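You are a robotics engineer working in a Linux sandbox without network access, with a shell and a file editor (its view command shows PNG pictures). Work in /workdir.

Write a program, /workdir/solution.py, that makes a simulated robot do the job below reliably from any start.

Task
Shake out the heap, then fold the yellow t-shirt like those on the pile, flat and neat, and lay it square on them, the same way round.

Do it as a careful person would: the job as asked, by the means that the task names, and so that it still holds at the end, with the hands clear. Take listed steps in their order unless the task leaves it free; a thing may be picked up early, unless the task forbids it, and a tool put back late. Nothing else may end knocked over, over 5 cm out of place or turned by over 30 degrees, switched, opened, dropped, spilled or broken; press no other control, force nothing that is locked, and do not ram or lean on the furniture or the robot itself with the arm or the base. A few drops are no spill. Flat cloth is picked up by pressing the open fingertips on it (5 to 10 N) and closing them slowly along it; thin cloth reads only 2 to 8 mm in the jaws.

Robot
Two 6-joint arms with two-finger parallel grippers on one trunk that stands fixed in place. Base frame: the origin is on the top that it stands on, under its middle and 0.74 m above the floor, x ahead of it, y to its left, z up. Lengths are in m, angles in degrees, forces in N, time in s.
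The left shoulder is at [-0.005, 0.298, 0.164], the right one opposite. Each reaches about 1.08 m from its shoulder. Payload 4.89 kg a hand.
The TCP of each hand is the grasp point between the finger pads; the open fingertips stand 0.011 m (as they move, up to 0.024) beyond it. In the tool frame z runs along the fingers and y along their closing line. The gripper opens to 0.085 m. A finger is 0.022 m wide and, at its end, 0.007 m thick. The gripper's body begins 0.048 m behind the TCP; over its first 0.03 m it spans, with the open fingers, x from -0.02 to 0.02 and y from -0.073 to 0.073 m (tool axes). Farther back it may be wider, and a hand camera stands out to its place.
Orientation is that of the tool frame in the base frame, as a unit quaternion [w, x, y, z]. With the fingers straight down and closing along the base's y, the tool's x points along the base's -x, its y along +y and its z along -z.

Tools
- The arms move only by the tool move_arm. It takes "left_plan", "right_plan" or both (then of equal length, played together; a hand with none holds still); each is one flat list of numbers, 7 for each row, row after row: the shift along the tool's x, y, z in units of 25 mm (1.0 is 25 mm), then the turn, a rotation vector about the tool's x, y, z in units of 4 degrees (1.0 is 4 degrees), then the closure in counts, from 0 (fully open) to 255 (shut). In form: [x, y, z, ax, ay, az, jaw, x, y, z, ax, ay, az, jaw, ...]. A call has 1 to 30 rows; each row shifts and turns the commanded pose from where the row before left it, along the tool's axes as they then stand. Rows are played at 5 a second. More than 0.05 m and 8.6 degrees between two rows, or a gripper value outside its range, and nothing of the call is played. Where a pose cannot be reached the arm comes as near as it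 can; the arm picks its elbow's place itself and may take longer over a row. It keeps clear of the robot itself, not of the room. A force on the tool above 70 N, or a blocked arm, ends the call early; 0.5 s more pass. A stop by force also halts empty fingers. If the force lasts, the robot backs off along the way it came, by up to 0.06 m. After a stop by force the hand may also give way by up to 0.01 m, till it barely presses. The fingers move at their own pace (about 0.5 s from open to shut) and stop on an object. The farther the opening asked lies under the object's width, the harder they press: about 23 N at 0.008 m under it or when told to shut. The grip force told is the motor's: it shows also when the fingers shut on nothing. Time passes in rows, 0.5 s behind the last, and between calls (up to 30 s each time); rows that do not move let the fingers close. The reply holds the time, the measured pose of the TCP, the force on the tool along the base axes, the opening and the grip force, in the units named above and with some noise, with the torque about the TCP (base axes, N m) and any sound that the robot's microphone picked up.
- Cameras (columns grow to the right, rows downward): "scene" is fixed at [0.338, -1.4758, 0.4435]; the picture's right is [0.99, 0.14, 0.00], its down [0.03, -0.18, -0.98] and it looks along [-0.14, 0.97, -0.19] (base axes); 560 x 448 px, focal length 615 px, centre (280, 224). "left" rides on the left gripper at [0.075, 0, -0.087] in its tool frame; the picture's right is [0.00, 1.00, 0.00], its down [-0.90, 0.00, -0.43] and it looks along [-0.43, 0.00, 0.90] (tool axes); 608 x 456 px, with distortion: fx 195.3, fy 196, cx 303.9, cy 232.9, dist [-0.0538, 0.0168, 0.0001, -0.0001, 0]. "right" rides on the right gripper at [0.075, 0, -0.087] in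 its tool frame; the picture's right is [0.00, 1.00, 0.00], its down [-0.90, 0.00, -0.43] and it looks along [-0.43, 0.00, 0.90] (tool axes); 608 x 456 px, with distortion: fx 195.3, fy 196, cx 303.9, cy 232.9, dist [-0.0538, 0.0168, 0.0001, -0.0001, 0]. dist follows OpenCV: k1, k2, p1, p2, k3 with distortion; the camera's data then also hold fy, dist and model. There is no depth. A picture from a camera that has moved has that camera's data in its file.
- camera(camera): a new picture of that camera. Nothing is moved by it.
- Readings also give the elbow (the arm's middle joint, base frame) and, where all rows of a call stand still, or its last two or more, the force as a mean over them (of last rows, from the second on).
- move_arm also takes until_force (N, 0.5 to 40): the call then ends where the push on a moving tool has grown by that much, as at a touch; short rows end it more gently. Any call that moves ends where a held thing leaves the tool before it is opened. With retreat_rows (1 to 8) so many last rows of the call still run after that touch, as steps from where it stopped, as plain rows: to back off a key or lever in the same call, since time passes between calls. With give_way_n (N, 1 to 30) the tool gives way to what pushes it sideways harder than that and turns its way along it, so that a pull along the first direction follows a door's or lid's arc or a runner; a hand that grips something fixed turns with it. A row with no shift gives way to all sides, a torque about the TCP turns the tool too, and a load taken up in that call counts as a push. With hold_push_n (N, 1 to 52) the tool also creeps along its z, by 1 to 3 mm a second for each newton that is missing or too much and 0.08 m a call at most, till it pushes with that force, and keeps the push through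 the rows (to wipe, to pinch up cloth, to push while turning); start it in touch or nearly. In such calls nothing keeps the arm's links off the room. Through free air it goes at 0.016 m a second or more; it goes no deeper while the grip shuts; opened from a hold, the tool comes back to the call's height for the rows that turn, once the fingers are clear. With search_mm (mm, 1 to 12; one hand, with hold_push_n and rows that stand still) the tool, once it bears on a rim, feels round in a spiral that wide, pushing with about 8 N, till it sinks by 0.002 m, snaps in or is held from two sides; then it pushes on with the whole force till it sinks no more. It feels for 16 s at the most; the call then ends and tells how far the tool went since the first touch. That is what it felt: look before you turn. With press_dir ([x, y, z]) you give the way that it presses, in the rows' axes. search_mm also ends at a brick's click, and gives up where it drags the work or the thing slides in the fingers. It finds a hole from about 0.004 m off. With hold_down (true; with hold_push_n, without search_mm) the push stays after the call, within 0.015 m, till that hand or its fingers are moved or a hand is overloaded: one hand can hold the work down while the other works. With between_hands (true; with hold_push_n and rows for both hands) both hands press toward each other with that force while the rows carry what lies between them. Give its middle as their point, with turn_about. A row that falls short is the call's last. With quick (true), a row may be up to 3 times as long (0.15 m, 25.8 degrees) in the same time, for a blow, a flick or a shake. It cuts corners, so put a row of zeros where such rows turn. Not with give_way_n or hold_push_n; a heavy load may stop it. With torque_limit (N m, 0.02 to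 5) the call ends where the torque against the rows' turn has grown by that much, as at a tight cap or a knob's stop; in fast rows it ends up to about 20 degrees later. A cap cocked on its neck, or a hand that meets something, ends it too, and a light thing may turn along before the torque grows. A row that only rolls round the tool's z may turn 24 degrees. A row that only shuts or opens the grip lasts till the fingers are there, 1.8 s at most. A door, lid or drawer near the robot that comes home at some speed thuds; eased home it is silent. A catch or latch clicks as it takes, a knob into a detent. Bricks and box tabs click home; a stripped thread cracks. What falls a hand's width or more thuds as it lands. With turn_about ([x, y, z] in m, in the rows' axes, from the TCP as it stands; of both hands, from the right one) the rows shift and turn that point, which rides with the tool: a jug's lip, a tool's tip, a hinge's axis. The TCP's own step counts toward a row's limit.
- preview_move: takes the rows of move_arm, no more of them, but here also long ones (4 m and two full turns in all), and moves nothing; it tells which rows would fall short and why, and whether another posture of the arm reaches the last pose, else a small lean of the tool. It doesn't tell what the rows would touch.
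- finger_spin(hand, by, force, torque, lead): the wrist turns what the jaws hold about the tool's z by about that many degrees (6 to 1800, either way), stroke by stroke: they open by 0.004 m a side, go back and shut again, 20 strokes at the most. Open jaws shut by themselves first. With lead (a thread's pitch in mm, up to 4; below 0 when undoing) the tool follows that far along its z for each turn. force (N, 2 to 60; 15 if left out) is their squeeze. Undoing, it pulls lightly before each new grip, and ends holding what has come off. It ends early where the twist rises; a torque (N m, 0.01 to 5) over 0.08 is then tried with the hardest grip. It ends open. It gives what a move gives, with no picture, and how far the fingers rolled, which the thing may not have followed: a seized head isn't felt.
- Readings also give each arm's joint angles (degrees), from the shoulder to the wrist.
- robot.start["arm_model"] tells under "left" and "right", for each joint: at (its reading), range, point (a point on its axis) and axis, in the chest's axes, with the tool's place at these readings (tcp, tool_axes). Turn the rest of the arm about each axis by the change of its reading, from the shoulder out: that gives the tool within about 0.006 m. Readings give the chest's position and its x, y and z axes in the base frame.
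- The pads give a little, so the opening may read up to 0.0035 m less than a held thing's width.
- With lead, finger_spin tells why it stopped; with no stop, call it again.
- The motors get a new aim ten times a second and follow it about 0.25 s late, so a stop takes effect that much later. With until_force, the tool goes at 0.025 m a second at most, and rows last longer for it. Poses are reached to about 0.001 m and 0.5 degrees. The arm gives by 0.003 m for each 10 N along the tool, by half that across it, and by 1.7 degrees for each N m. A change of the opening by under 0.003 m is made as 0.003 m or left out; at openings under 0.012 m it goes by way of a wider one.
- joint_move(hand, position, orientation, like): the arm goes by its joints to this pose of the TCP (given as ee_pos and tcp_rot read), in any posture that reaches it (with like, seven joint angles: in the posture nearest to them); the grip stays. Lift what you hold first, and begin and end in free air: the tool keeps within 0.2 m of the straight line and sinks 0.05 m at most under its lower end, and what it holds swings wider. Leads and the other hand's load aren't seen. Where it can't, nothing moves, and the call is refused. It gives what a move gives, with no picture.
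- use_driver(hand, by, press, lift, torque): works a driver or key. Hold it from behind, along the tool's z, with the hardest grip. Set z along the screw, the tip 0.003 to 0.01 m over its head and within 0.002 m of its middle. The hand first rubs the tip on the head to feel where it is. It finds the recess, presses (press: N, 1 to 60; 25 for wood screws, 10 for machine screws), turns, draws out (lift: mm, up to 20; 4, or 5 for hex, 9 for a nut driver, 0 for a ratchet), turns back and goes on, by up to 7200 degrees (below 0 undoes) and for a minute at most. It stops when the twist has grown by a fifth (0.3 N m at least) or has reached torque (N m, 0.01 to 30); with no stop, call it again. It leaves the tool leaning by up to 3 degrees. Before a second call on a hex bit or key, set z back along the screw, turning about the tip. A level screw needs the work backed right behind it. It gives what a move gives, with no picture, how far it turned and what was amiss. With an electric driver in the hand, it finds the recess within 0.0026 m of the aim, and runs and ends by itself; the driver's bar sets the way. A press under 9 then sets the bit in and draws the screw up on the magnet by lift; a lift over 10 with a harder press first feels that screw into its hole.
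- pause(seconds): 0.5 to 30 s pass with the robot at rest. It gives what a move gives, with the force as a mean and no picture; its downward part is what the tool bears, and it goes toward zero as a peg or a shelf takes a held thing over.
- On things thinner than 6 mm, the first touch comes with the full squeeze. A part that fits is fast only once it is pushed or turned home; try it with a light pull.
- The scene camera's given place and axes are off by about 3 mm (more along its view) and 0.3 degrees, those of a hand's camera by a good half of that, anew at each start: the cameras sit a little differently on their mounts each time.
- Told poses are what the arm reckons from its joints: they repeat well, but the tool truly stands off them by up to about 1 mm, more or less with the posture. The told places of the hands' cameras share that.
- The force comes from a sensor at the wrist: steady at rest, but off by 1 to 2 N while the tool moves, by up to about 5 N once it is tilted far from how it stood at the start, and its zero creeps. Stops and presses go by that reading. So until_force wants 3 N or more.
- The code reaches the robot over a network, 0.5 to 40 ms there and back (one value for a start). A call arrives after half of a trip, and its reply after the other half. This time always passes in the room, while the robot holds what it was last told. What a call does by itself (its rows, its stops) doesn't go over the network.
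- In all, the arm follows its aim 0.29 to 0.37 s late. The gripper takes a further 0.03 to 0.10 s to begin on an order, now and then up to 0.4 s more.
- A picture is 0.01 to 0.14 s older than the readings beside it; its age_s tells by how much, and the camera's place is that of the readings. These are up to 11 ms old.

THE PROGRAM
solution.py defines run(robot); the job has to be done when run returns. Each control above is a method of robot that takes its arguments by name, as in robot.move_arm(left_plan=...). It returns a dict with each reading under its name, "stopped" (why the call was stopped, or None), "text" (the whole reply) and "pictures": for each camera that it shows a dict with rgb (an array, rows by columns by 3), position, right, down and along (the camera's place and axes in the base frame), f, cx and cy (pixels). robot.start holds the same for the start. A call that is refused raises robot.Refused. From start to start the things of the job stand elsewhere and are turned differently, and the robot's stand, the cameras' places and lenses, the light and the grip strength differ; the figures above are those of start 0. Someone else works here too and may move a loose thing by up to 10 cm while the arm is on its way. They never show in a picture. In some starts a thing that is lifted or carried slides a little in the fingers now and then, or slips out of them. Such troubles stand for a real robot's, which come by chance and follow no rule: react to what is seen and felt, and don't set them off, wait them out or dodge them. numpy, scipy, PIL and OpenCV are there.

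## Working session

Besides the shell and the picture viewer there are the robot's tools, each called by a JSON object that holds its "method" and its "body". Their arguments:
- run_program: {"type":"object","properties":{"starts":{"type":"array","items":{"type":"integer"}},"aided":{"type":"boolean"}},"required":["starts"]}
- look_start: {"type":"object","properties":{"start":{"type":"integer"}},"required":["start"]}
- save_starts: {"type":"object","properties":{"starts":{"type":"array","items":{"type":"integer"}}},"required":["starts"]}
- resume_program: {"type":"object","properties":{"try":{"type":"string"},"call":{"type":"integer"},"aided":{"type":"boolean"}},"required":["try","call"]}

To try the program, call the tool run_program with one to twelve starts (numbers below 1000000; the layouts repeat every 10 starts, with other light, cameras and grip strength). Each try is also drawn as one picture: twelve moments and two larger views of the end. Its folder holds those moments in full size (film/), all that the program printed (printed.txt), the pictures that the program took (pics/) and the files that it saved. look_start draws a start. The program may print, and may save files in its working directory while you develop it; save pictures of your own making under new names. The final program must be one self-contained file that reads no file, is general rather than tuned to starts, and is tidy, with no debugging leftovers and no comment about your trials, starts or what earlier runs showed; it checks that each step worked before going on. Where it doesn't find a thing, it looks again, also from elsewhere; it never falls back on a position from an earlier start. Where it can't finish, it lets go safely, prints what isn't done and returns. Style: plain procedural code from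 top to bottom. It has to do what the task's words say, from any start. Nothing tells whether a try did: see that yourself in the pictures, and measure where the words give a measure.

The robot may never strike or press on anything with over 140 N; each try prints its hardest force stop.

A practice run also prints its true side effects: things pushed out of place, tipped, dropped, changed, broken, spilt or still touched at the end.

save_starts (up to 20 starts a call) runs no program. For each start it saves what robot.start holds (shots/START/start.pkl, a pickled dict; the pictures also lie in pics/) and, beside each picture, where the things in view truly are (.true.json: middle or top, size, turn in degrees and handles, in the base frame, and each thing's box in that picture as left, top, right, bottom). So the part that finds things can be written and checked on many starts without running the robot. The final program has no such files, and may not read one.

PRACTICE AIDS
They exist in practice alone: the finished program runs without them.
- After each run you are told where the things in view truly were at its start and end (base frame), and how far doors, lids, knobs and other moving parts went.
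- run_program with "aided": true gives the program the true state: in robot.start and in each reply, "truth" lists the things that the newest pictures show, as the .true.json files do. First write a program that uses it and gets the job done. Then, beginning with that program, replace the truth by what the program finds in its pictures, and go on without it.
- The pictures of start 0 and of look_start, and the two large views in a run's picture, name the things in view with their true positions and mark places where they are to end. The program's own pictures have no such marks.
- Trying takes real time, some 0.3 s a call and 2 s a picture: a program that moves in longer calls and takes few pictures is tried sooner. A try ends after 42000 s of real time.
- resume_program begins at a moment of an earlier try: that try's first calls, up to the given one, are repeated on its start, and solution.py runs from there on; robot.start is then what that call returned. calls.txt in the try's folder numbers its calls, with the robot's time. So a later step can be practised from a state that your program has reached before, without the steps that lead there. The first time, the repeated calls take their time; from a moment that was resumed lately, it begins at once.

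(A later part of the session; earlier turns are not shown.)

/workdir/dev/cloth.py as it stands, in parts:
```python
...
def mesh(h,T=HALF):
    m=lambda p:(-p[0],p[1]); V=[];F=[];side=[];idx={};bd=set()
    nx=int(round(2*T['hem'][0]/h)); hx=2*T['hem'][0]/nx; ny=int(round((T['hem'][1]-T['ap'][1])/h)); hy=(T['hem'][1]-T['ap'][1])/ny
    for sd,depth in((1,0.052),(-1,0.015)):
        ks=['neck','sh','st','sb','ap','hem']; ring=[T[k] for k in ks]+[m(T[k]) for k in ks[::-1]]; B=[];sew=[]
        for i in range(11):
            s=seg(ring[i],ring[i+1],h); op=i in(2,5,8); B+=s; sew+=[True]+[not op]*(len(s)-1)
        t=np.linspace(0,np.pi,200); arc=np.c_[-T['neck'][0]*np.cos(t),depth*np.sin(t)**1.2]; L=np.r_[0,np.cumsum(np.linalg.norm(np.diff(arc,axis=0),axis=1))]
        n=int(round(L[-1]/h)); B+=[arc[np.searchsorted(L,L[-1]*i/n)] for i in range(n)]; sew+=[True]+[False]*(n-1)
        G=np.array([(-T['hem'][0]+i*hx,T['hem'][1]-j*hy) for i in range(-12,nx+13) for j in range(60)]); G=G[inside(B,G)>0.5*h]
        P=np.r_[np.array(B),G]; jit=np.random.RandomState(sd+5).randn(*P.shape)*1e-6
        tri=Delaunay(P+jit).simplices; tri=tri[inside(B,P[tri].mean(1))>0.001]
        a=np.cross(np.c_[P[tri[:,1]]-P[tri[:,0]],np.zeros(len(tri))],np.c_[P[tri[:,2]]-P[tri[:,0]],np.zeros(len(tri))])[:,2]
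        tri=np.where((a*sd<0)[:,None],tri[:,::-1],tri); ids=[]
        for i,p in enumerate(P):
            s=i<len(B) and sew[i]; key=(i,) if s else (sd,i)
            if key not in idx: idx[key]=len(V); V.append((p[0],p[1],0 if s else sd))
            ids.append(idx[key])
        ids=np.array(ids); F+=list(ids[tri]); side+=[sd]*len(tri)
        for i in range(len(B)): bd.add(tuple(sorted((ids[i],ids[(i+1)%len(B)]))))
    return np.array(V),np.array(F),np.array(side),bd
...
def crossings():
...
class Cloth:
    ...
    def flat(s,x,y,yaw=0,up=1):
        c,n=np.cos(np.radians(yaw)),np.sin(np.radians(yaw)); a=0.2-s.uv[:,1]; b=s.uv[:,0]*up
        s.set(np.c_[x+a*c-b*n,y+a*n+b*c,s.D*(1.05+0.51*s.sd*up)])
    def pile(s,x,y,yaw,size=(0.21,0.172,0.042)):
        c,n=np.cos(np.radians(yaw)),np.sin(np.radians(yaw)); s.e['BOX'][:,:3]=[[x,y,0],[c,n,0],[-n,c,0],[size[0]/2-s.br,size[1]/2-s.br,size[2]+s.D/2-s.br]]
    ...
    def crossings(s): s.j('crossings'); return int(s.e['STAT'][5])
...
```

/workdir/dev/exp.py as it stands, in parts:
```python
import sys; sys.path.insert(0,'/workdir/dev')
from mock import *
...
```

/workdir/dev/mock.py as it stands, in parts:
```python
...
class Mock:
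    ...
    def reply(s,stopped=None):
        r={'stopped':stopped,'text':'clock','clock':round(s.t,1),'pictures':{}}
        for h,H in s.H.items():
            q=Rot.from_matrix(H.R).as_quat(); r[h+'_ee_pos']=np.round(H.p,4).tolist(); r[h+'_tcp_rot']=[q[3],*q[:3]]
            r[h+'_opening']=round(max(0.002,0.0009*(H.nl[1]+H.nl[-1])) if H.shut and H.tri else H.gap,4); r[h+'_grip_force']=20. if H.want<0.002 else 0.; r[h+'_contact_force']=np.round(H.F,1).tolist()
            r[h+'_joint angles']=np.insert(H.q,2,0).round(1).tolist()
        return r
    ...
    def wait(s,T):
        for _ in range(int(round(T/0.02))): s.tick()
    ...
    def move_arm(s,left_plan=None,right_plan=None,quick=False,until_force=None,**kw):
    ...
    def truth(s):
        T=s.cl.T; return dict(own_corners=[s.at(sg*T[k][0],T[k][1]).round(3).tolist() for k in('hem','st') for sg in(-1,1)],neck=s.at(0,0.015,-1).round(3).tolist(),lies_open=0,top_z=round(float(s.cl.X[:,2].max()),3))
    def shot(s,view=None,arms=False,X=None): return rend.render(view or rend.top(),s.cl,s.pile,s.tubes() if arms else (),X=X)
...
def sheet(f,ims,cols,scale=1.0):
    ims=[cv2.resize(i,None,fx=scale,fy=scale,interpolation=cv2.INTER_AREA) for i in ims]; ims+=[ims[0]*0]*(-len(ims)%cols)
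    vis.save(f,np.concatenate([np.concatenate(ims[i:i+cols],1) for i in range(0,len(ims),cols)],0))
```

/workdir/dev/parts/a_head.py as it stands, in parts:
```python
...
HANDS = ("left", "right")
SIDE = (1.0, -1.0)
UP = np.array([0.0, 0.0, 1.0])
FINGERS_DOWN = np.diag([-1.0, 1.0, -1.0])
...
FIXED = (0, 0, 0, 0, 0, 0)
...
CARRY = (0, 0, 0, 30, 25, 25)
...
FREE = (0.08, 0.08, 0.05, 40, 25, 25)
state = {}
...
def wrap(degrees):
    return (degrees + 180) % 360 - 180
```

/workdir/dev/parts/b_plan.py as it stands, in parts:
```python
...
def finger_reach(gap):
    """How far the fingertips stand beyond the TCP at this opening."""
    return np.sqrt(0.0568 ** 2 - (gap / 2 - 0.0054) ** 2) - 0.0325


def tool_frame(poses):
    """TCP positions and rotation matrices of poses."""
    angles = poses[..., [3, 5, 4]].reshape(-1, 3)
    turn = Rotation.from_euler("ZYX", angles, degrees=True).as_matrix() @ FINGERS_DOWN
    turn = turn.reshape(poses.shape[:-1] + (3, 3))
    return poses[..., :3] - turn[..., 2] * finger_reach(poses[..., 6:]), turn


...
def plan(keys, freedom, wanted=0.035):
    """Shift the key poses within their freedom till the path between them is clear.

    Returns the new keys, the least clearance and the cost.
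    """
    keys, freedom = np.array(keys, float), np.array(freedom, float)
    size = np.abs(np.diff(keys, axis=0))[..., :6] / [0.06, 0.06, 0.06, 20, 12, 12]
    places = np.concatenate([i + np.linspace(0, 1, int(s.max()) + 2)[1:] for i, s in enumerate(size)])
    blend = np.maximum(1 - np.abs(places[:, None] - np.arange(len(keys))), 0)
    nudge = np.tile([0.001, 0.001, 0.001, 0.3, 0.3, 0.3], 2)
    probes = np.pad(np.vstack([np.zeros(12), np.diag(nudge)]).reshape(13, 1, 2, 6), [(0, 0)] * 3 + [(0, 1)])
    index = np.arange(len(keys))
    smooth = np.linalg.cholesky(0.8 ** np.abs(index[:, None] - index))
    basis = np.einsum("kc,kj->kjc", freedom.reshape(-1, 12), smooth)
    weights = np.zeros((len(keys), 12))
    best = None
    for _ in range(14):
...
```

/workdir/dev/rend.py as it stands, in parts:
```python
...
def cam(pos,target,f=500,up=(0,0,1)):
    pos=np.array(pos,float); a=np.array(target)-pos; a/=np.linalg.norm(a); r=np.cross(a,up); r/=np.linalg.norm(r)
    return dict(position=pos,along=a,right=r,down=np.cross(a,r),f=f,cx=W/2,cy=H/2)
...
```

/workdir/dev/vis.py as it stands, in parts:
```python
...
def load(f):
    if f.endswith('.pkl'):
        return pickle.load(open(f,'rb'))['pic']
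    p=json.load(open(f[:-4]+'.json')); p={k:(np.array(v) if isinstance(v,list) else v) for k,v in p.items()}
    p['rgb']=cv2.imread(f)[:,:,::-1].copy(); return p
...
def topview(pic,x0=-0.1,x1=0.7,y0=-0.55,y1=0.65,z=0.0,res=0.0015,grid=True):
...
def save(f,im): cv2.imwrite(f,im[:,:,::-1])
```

View /tmp/a.png

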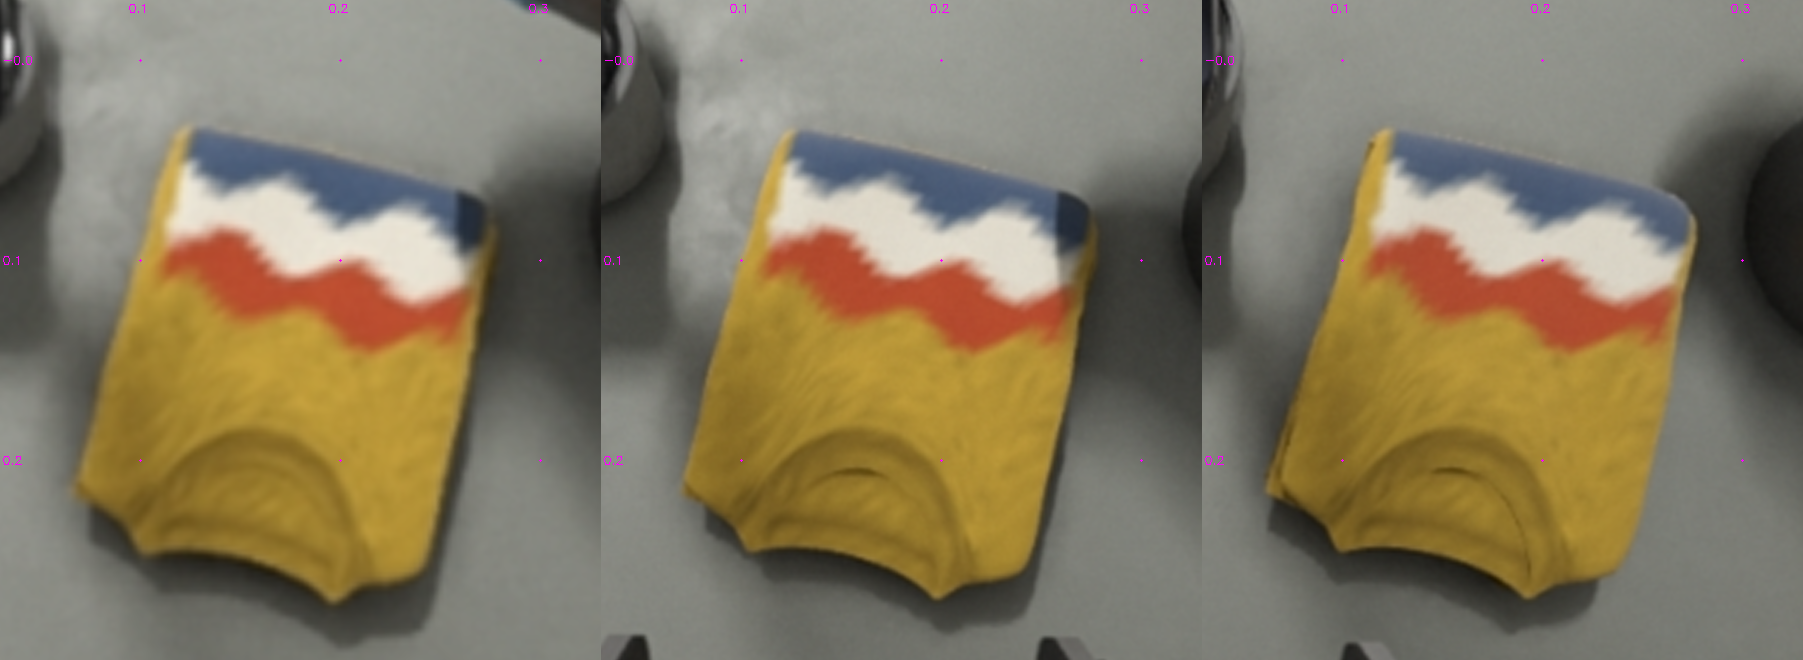

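```bash
cd /workdir/dev; cat > /tmp/p1.py <<'EOF'
import sys; sys.path.insert(0,'/workdir/dev')
from vis import *
import glob
ims=[]
for k,tag in((19,'c3'),(16,'c3'),(21,'c3'),(13,'c3'),(19,'c4'),(18,'c5')):
    f=glob.glob(f'/workdir/runs/006_start{k}/snap_*_{tag}flat_left.pkl')[0]
    d=pickle.load(open(f,'rb')); res=0.001; im=topview(d['pic'],0.25,0.7,-0.38,0.24,z=0.004,res=res)[:450,:620].copy()
    t=d['r']['shirt']; print(k,tag,t['own_corners'],t['neck'])
    for p,n in zip(t['own_corners']+[t['neck']],['H0','H1','S0','S1','N']):
        c=(int((p[1]+0.38)/res),int((p[0]-0.25)/res)); cv2.circle(im,c,2,(0,0,255),-1); cv2.putText(im,n,(c[0]+3,c[1]),0,0.4,(0,0,255))
    ims.append(im)
save('/tmp/a.png',np.concatenate([np.concatenate(ims[:3],1),np.concatenate(ims[3:6],1)],0))
for k in (14,16,17,18,19):
    print(*[l for l in open(f'/workdir/runs/006_start{k}/printed.txt') if 'TRUTH' in l and 'hang' in l],sep='')
EOF
python /tmp/p1.py
```

```text
19 c3 [[0.641, -0.339, 0.006], [0.503, -0.132, 0.002], [0.611, 0.179, 0.006], [0.414, -0.188, 0.001]] [0.443, 0.056, 0.002]
16 c3 [[0.638, -0.329, 0.002], [0.516, -0.124, 0.002], [0.617, 0.179, 0.001], [0.418, -0.189, 0.001]] [0.442, 0.055, 0.002]
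21 c3 [[0.527, -0.268, 0.014], [0.532, -0.291, 0.002], [0.366, -0.022, 0.006], [0.483, 0.077, 0.001]] [0.588, 0.109, 0.006]
13 c3 [[0.501, -0.247, 0.01], [0.567, -0.243, 0.003], [0.377, -0.038, 0.003], [0.543, 0.093, 0.001]] [0.59, 0.111, 0.014]
19 c4 [[0.439, -0.284, 0.003], [0.423, 0.004, 0.002], [0.626, 0.151, 0.011], [0.595, -0.304, 0.003]] [0.534, -0.083, 0.006]
18 c5 [[0.595, -0.212, 0.016], [0.595, 0.076, 0.018], [0.379, 0.088, 0.001], [0.412, -0.246, 0.005]] [0.292, -0.046, 0.003]
TRUTH c1 hang [[0.477, -0.076, 0.124], [0.393, -0.151, 0.286], [0.447, -0.173, 0.523], [0.392, -0.167, 0.292]] neck [0.451, -0.174, 0.518] open 0.09 top 0.566
TRUTH c2 hang [[0.437, 0.182, 0.581], [0.442, 0.124, 0.383], [0.491, 0.192, 0.204], [0.42, 0.147, 0.446]] neck [0.411, 0.226, 0.331] open 0.1 top 0.623
TRUTH c3 hang [[0.353, -0.252, 0.421], [0.348, -0.106, 0.253], [0.357, 0.141, 0.423], [0.329, -0.193, 0.3]] neck [0.345, 0.037, 0.391] open 0.16 top 0.473
TRUTH c4 hang [[0.371, -0.189, 0.155], [0.38, 0.118, 0.189], [0.357, 0.153, 0.462], [0.36, -0.297, 0.456]] neck [0.336, -0.014, 0.461] open 0.14 top 0.504
TRUTH c5 hang [[0.361, -0.236, 0.486], [0.36, 0.073, 0.489], [0.329, 0.077, 0.179], [0.347, -0.223, 0.164]] neck [0.371, -0.04, 0.112] open 0.13 top 0.506

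TRUTH c1 hang [[0.45, -0.212, 0.11], [0.454, -0.071, 0.263], [0.447, -0.184, 0.509], [0.493, -0.123, 0.105]] neck [0.39, -0.13, 0.318] open 0.11 top 0.558
TRUTH c2 hang [[0.452, 0.154, 0.567], [0.444, 0.153, 0.396], [0.435, 0.282, 0.193], [0.462, 0.118, 0.304]] neck [0.431, 0.177, 0.223] open 0.1 top 0.625
TRUTH c3 hang [[0.361, -0.348, 0.426], [0.379, -0.133, 0.307], [0.361, 0.181, 0.423], [0.36, -0.189, 0.171]] neck [0.369, 0.046, 0.255] open 0.12 top 0.476
TRUTH c4 hang [[0.373, -0.259, 0.185], [0.368, 0.027, 0.182], [0.355, 0.154, 0.461], [0.358, -0.312, 0.451]] neck [0.357, -0.056, 0.405] open 0.13 top 0.486
TRUTH c5 hang [[0.357, -0.236, 0.472], [0.361, 0.066, 0.466], [0.348, 0.049, 0.146], [0.43, -0.227, 0.214]] neck [0.387, -0.101, 0.116] open 0.13 top 0.51

TRUTH c1 hang [[0.442, -0.072, 0.113], [0.399, -0.16, 0.271], [0.446, -0.166, 0.524], [0.39, -0.167, 0.296]] neck [0.452, -0.173, 0.523] open 0.1 top 0.56
TRUTH c2 hang [[0.441, 0.185, 0.557], [0.443, 0.243, 0.419], [0.443, 0.242, 0.17], [0.541, 0.167, 0.332]] neck [0.451, 0.178, 0.23] open 0.1 top 0.61
TRUTH c3 hang [[0.351, -0.291, 0.403], [0.406, -0.162, 0.31], [0.359, 0.157, 0.43], [0.358, -0.204, 0.188]] neck [0.361, 0.03, 0.279] open 0.17 top 0.467
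TRUTH c4 hang [[0.369, -0.265, 0.183], [0.357, 0.018, 0.164], [0.361, 0.168, 0.459], [0.362, -0.32, 0.445]] neck [0.349, -0.082, 0.405] open 0.13 top 0.484
TRUTH c5 hang [[0.361, -0.222, 0.473], [0.361, 0.062, 0.481], [0.32, 0.047, 0.159], [0.349, -0.158, 0.235]] neck [0.395, -0.14, 0.14] open 0.13 top 0.522

TRUTH c1 hang [[0.442, -0.237, 0.094], [0.456, -0.086, 0.251], [0.441, -0.185, 0.509], [0.492, -0.133, 0.089]] neck [0.383, -0.137, 0.313] open 0.11 top 0.554
TRUTH c2 hang [[0.45, 0.148, 0.572], [0.453, 0.152, 0.389], [0.409, 0.271, 0.164], [0.46, 0.126, 0.298]] neck [0.494, 0.233, 0.204] open 0.1 top 0.617
TRUTH c3 hang [[0.363, -0.353, 0.433], [0.381, -0.128, 0.295], [0.359, 0.186, 0.423], [0.36, -0.188, 0.162]] neck [0.36, 0.051, 0.246] open 0.14 top 0.466
TRUTH c4 hang [[0.37, -0.274, 0.176], [0.362, 0.02, 0.17], [0.359, 0.165, 0.455], [0.362, -0.324, 0.445]] neck [0.348, -0.076, 0.383] open 0.12 top 0.476
TRUTH c5 hang [[0.362, -0.241, 0.467], [0.357, 0.076, 0.47], [0.322, 0.058, 0.166], [0.334, -0.22, 0.175]] neck [0.368, -0.047, 0.103] open 0.14 top 0.491

TRUTH c1 hang [[0.422, -0.179, 0.114], [0.389, -0.063, 0.284], [0.443, -0.185, 0.508], [0.439, -0.209, 0.201]] neck [0.462, -0.192, 0.462] open 0.09 top 0.563
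TRUTH c2 hang [[0.449, 0.156, 0.567], [0.499, 0.166, 0.386], [0.447, 0.266, 0.164], [0.422, 0.11, 0.304]] neck [0.447, 0.184, 0.206] open 0.1 top 0.615
TRUTH c3 hang [[0.362, -0.35, 0.422], [0.374, -0.133, 0.288], [0.359, 0.192, 0.425], [0.341, -0.182, 0.165]] neck [0.356, 0.054, 0.254] open 0.14 top 0.457
TRUTH c4 hang [[0.368, -0.276, 0.201], [0.364, 0.006, 0.193], [0.359, 0.156, 0.451], [0.35, -0.316, 0.45]] neck [0.344, -0.083, 0.39] open 0.13 top 0.491
TRUTH c5 hang [[0.357, -0.235, 0.472], [0.367, 0.08, 0.468], [0.318, 0.038, 0.233], [0.317, -0.225, 0.249]] neck [0.381, -0.056, 0.178] open 0.14 top 0.508
```

View /tmp/a.png

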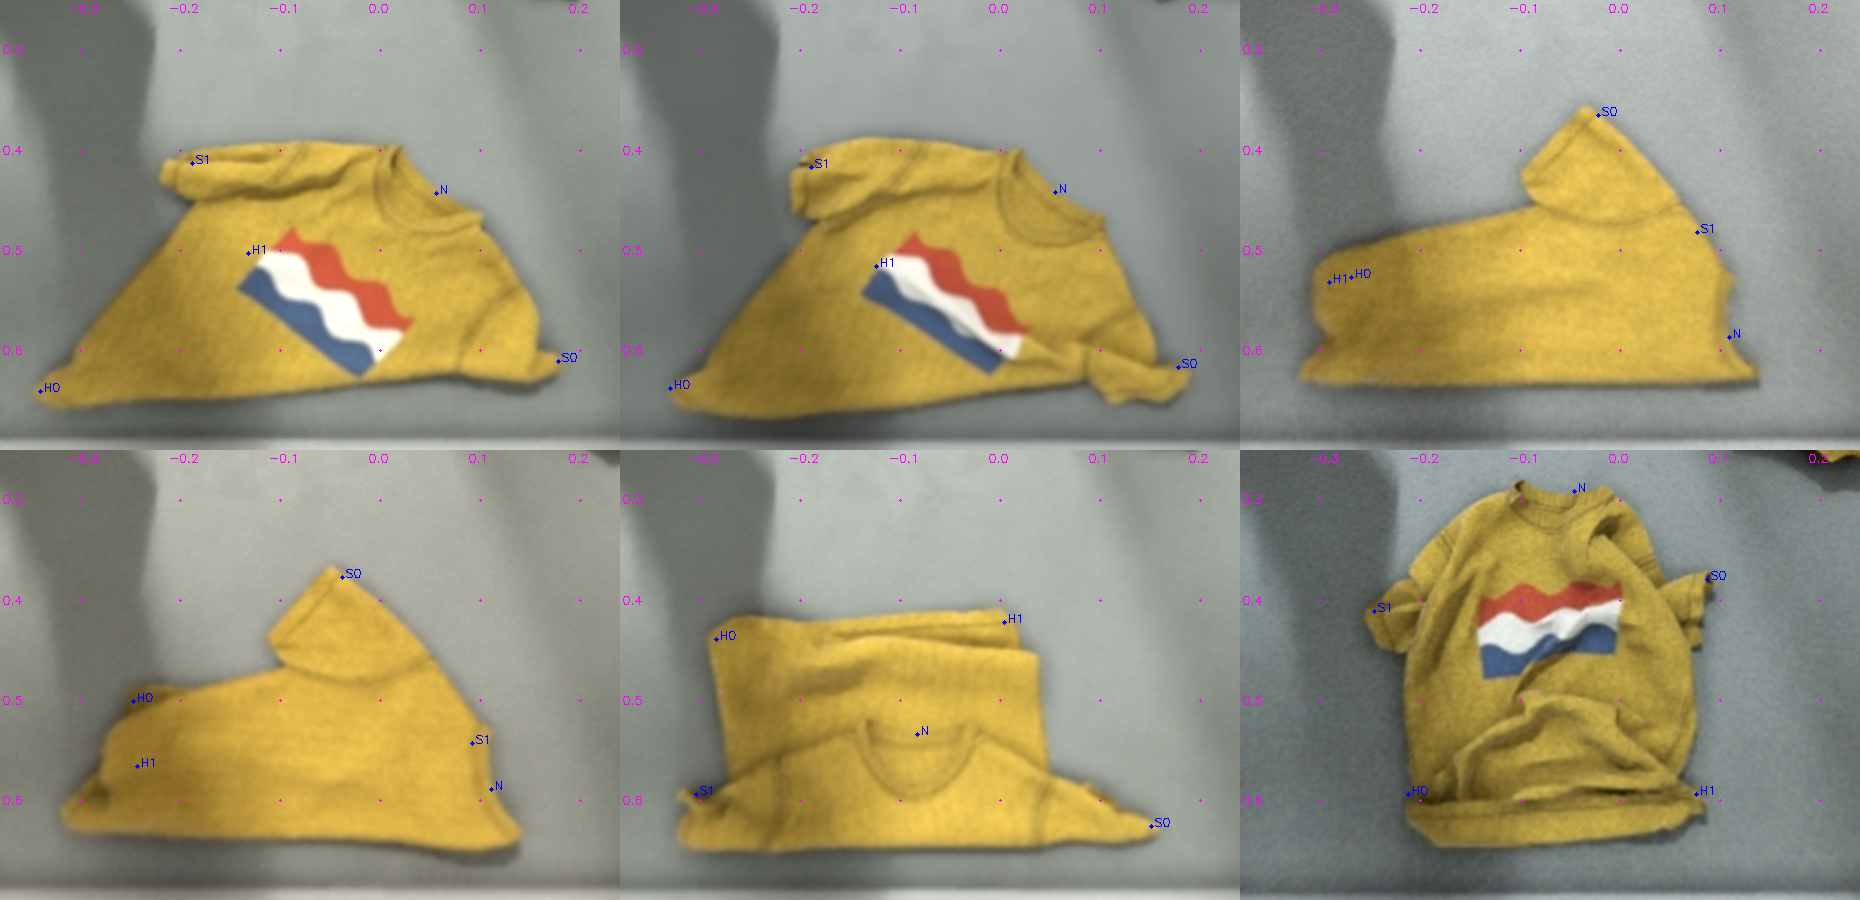

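```bash
cd /workdir/dev; sed -i 's/^HALF=.*/HALF=dict(neck=(0.052,0.0),sh=(0.135,0.038),st=(0.243,0.11),sb=(0.19,0.187),ap=(0.158,0.178),hem=(0.157,0.415))/; s/((1,0.052),(-1,0.015))/((1,0.055),(-1,0.018))/' cloth.py; rm -f /tmp/heap_*.npy
cat >> parts/a_head.py <<'EOF'


class Trouble(Exception):
    """A step did not work."""
EOF
cat > parts/c_move.py <<'EOF'


def pose_at(point, z, yaw, lean=0.0, roll=0.0, gap=0.0):
    return np.array([point[0], point[1], z, yaw, lean, roll, gap])


def parked(hand):
    return pose_at((0.42, 0.52 * SIDE[hand]), 0.28, -45 * SIDE[hand], gap=0.04)


def variants(hand, stroke):
    """The same stroke of the fingertips with the hand either way round, within the wrist's turn."""
    found = []
    for sign in (1, -1):
        poses = np.array(stroke)
        poses[:, 3] += 90 * (1 - sign)
        poses[:, 4:6] *= sign
        middle = (poses[:, 3].max() + poses[:, 3].min()) / 2 + 45 * SIDE[hand]
        poses[:, 3] += wrap(middle) - middle
        found.append(poses)
    return found


def choose(options, freedom):
    """Plan each option, a {hand: stroke}, and return the best one with its key poses.

    A hand without a stroke keeps out of the way, or stays where it is if it holds the shirt.
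    """
    best = None
    for option in options:
        strokes, allowed = [], []
        for hand in (0, 1):
            if hand in option:
                strokes.append(variants(hand, option[hand]))
                allowed.append(freedom)
            elif state["holding"][hand]:
                strokes.append([[state["poses"][hand]] * len(freedom)])
                allowed.append([CARRY] * len(freedom))
            else:
                strokes.append([[parked(hand)] * len(freedom)])
                allowed.append([FREE] * len(freedom))
        for left, right in itertools.product(*strokes):
            keys, room, cost = plan(np.stack([left, right], 1), np.stack(allowed, 1))
            if best is None or cost < best[0]:
                best = cost, room, option, keys
    if best[1] < 0.008:
        raise Trouble("the hands cannot get there")
    return best[2], best[3]


# ---------------------------------------------------------------- moving

def take_readings(reply):
    state["reply"] = reply
    for hand, name in enumerate(HANDS):
        w, x, y, z = reply[name + "_tcp_rot"]
        turn = Rotation.from_quat([x, y, z, w]).as_matrix()
        yaw, roll, lean = Rotation.from_matrix(turn @ FINGERS_DOWN).as_euler("ZYX", degrees=True)
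        pose = state["poses"][hand]
        pose[:3] = np.array(reply[name + "_ee_pos"]) + turn[:, 2] * finger_reach(pose[6])
        pose[3:6] = pose[3] + wrap(yaw - pose[3]), lean, roll


def play(rows, hands, **options):
    """One call of move_arm through these poses."""
    limit = 3 if options.get("quick") else 1
    plans = {}
    for hand in hands:
        place, turn = tool_frame(state["poses"][hand])
        numbers = []
        for goal, goal_turn, gap in zip(*tool_frame(rows[:, hand]), rows[:, hand, 6]):
            shift = turn.T @ (goal - place)
            spin = Rotation.from_matrix(turn.T @ goal_turn).as_rotvec(degrees=True)
            shift *= min(1, 0.0498 * limit / (np.linalg.norm(shift) + 1e-9))
            spin *= min(1, 8.55 * limit / (np.linalg.norm(spin) + 1e-9))
            numbers += [*(shift / 0.025).tolist(), *(spin / 4).tolist(), int(round(255 * (1 - gap / 0.085)))]
            place, turn = place + turn @ shift, turn @ Rotation.from_rotvec(spin, degrees=True).as_matrix()
        plans[HANDS[hand] + "_plan"] = numbers
        state["poses"][hand, 6] = rows[-1, hand, 6]
    take_readings(state["robot"].move_arm(**plans, **options))
    return state["reply"]["stopped"]


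def follow(keys, step=0.047, hands=(0, 1), **options):
    """Move through the key poses, at most one step (m) a row.  Tells whether a touch ended it."""
    limit = 3 if options.get("quick") else 1
    hands, rows, last = list(hands), [], state["poses"]
    for key, length in zip(keys, np.broadcast_to(step, len(keys))):
        places, turns = tool_frame(last + (key - last) * np.linspace(0, 1, 9)[:, None, None])
        way = np.linalg.norm(np.diff(places, axis=0), axis=-1)[:, hands].max()
        cosine = ((turns[1:] * turns[:-1]).sum((-1, -2))[:, hands].min() - 1) / 2
        count = max(1, int(np.ceil(8 * max(way / length, np.degrees(np.arccos(min(cosine, 1))) / (8.3 * limit)))))
        for i in range(1, count + 1):
            rows.append(last + (key - last) * i / count)
            rows[-1][:, 6] = key[:, 6]
        last = key
    for part in np.array_split(np.array(rows), (len(rows) + 29) // 30):
        stopped = play(part, hands, **options)
        for hand in (0, 1):
            if state["holding"][hand] and part[-1, hand, 6] == 0 and not has_cloth(hand):
                raise Trouble("the shirt slipped out of the %s hand" % HANDS[hand])
        if stopped and "until_force" in options:
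            return True
        if stopped:
            raise Trouble(stopped)
    return False


def has_cloth(hand):
    return state["reply"][HANDS[hand] + "_opening"] > 0.0008


def travel(goal):
    """Go to a pair of poses through free air, round the other arm if need be."""
    start = state["poses"].copy()
    freedom = [[FIXED] * 2] + [[CARRY if held else FREE for held in state["holding"]]] * 2 + [[FIXED] * 2]
    best = None
    for detour in ((), (0,), (1,), (0, 1)):
        keys = start + (goal - start) * np.array([0, 0.3, 0.7, 1])[:, None, None]
        keys[1:, :, 6] = goal[:, 6]
        for hand in (0, 1):
            if not state["holding"][hand]:
                keys[1:3, hand, 2] = np.maximum(keys[1:3, hand, 2], 0.14)
                if hand in detour:
                    keys[1:3, hand, :3] = (keys[1:3, hand, :3] + parked(hand)[:3]) / 2
        result = plan(keys, freedom)
        if best is None or result[1] > best[1]:
            best = result
        if best[1] > 0.02:
            break
    if best[1] < 0.003:
        raise Trouble("there is no clear way for the arms")
    follow(best[0][1:])
    if np.abs(state["poses"] - goal)[:, :3].max() > 0.008:
        follow([goal])
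    if np.abs(state["poses"] - goal)[:, :3].max() > 0.015:
        raise Trouble("a hand did not get to its place")


def pinch(key, hands, thick=False):
    """Press the open fingertips on the cloth at this pose and shut them along it."""
    key = key.copy()
    key[hands, 2] += 0.011 * np.abs(np.sin(np.radians(key[hands, 5])))
    above, shut = key.copy(), key.copy()
    above[hands, 2] += 0.035 if thick else 0.012
    shut[hands, 2] += 0.001
    shut[hands, 6] = 0
    if thick:
        follow([above])
        key[hands, 2] -= 0.004
        follow([key], hands=hands, until_force=5)
        shut[hands, :6] = state["poses"][hands, :6]
        play(np.array([state["poses"], shut, shut]), hands, hold_push_n=7)
    else:
        follow([above, key], step=(0.047, 0.007))
        play(shut[None], hands)
    for hand in hands:
        state["holding"][hand] = True
    if not all(has_cloth(hand) for hand in hands):
        raise Trouble("the fingers took no cloth")


def let_go(hands, gap=0.03):
    """Open a little and draw the fingers back along themselves."""
    hands = list(hands)
    opened = state["poses"].copy()
    opened[hands, 6] = gap
    away, clear = opened.copy(), opened.copy()
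    back = -tool_frame(opened)[1][hands, :, 2]
    away[hands, :3] += 0.04 * back
    clear[hands, :3] += 0.045 * back + 0.05 * UP
    for hand in hands:
        state["holding"][hand] = False
    follow([opened, away, clear], step=0.025, hands=hands)


def shake(hands):
    top = state["poses"].copy()
    low = top.copy()
    low[hands, 2] -= 0.07
    follow([low, top] * 2, step=0.1, hands=hands, quick=True)


def begin(robot):
    state.update(robot=robot, holding=[False, False], poses=np.zeros((2, 7)))
    state["poses"][:, 6] = [min(robot.start[name + "_opening"], 0.085) for name in HANDS]
    take_readings(robot.start)
EOF
python - <<'EOF'
import re
s=open('/workdir/dev/parts/b_plan.py').read()
s=s.replace("""    places = np.concatenate([i + np.linspace(0, 1, int(s.max()) + 2)[1:] for i, s in enumerate(size)])
""","""    places = np.concatenate([[0]] + [i + np.linspace(0, 1, int(s.max()) + 2)[1:] for i, s in enumerate(size)])
""")
open('/workdir/dev/parts/b_plan.py','w').write(s)
EOF
cat > ex.py <<'EOF'
import sys; sys.path.insert(0,'/workdir/dev')
import mock
from mock import Mock, Cloth, rend, sheet, os, pickle
from multiprocessing import Pool
import glob
exec(''.join(open(f).read() for f in sorted(glob.glob('/workdir/dev/parts/[a-y]_*.py'))))
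np.set_printoptions(precision=3,suppress=True,linewidth=200)
def setup(seed=0,flat=None,free=False,**kw):
    cl=Cloth(**kw)
    if flat: cl.flat(*flat)
    m=Mock(seed,cl,'keep' if flat else None)
    if free: m.say=lambda *a:0; m.free=True
    begin(m); return m,cl
EOF
cat > g1.py <<'EOF'
from ex import *
def one(a):
    u,B,flip=a; m,cl=setup(0,(0.42,-0.07,180 if flip else 0,1 if flip else -1),True,h=0.016,dt=0.001,B=B); m.pile=(0.1,0.5,0); cl.pile(*m.pile)
    sg=-1 if flip else 1; v=(u-0.052)*0.458 if u<0.135 else 0.038+(u-0.135)*0.667; w=0.022; gap=0.04
    P=lambda x,z,lean=0,g=0.0:np.array([pose_at((x,-0.07+s*u),z,-90*s,-lean*s,0,g) for s in SIDE])
    x0=0.42+sg*(0.2-(v+w-gap/2))
    follow([P(x0,0.08,0,gap)]); pinch(P(x0,0,0,gap),[0,1]); xm=0.42
    follow([P(x0-sg*0.03,0.1),P(xm,0.3),P(0.3,0.44),P(0.2,0.44)]); shake([0,1]); m.wait(0.5)
    ims=[m.shot(rend.cam((0.9,-0.45,0.45),(0.2,-0.07,0.25),850))]
    follow([P(0.21,0.39),P(0.34,0.29),P(0.46,0.18,10),P(0.55,0.07,30),P(0.6,0.012,40)],step=0.04); let_go([0,1]); m.wait(0.5)
    ims.append(m.shot(rend.top(0.42,-0.07,1900))); cv2.putText(ims[0],str(a)+str(cl.crossings()),(5,30),0,1,(0,0,0),2); return ims
t=time.time()
sheet('/tmp/a.png',sum(Pool(2).map(one,[(u,B,f) for u in(0.085,0.11,0.135,0.16) for B,f in((1.5e-6,0),(1.5e-6,1),(5e-6,1))]),[]),6,0.5); print(time.time()-t)
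EOF
python g1.py
```

```text
110.54319334030151
```

View /tmp/a.png

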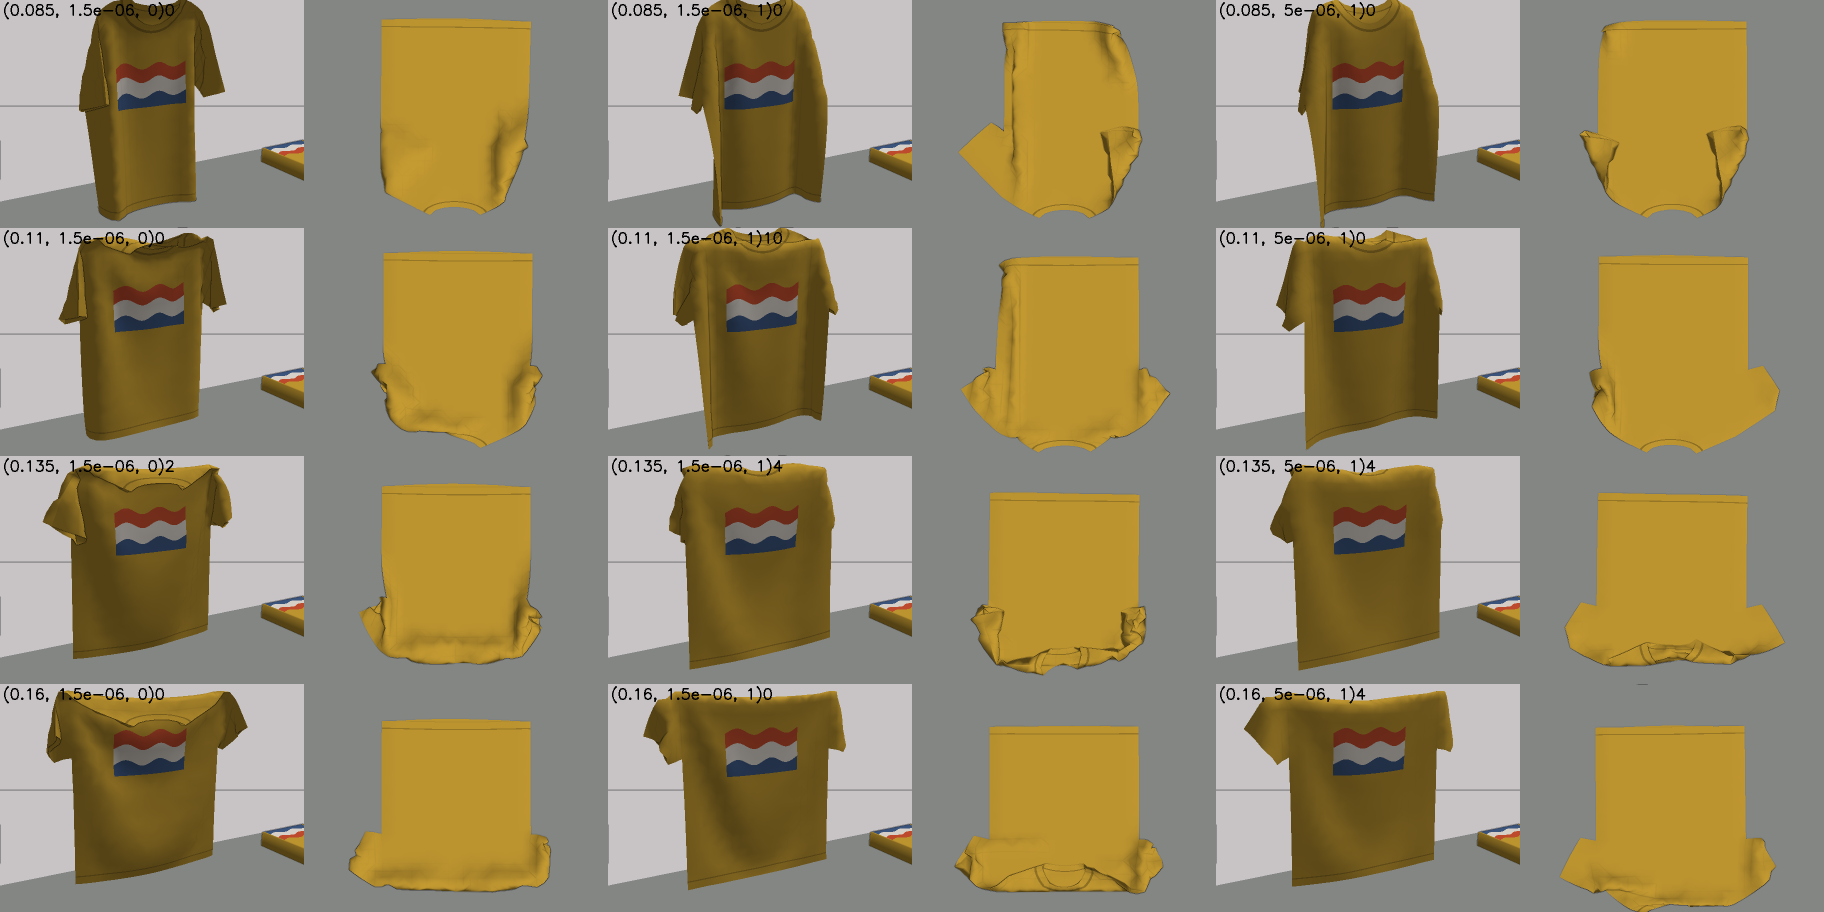

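```bash
cd /workdir/dev; cat > g2.py <<'EOF'
from ex import *
def one(a):
    tilt,B,flip=a; m,cl=setup(0,(0.42,-0.1,90,1 if flip else -1),True,h=0.016,dt=0.001,B=B); m.pile=(0.1,0.6,0); cl.pile(*m.pile)
    sg=-1 if flip else 1; w=0.025; gap=0.04
    G=np.array([(0.243-w,0.113),(0.157-w,0.398)]); t=np.radians(tilt); up=np.array([np.cos(t),np.sin(t)]); lat=np.array([np.sin(t),-np.cos(t)])
    H=(G-G[0])@up; Y=(G-G.mean(0))@lat-0.15
    follow([np.array([pose_at((0.42+sg*(u+gap/2),0.1-v),0.08,-90*s,0,0,gap) for (u,v),s in zip(G,SIDE)])]); k=state['poses'].copy(); k[:,2]=0; pinch(k,[0,1])
    P=lambda x,z,lean=0,k=0:np.array([pose_at((x+k*H[i],Y[i]),z+(1-k)*H[i],-90*s,-lean*s,0,0) for i,s in enumerate(SIDE)])
    k=state['poses'].copy(); k[:,2]=0.1; k[:,0]-=sg*0.03
    follow([k,P(0.42,0.36),P(0.3,0.52),P(0.13,0.52)]); shake([0,1]); m.wait(0.5)
    ims=[m.shot(rend.cam((0.95,-0.45,0.45),(0.13,-0.13,0.27),780))]
    follow([P(0.13,0.47),P(0.28,0.37,0,0.1),P(0.42,0.25,10,0.3),P(0.56,0.1,30,0.7),P(0.64,0.012,40,1)],step=0.04); let_go([0,1]); m.wait(0.5)
    ims.append(m.shot(rend.top(0.42,-0.1,1700))); cv2.putText(ims[0],str(a)+str(cl.crossings()),(5,30),0,1,(0,0,0),2); return ims
t=time.time()
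sheet('/tmp/a.png',sum(Pool(2).map(one,[(u,B,f) for u in(0,8,16) for B,f in((1.5e-6,0),(1.5e-6,1),(5e-6,1))]),[]),6,0.5); print(time.time()-t)
EOF
python g2.py
```

```text
89.5934042930603
```

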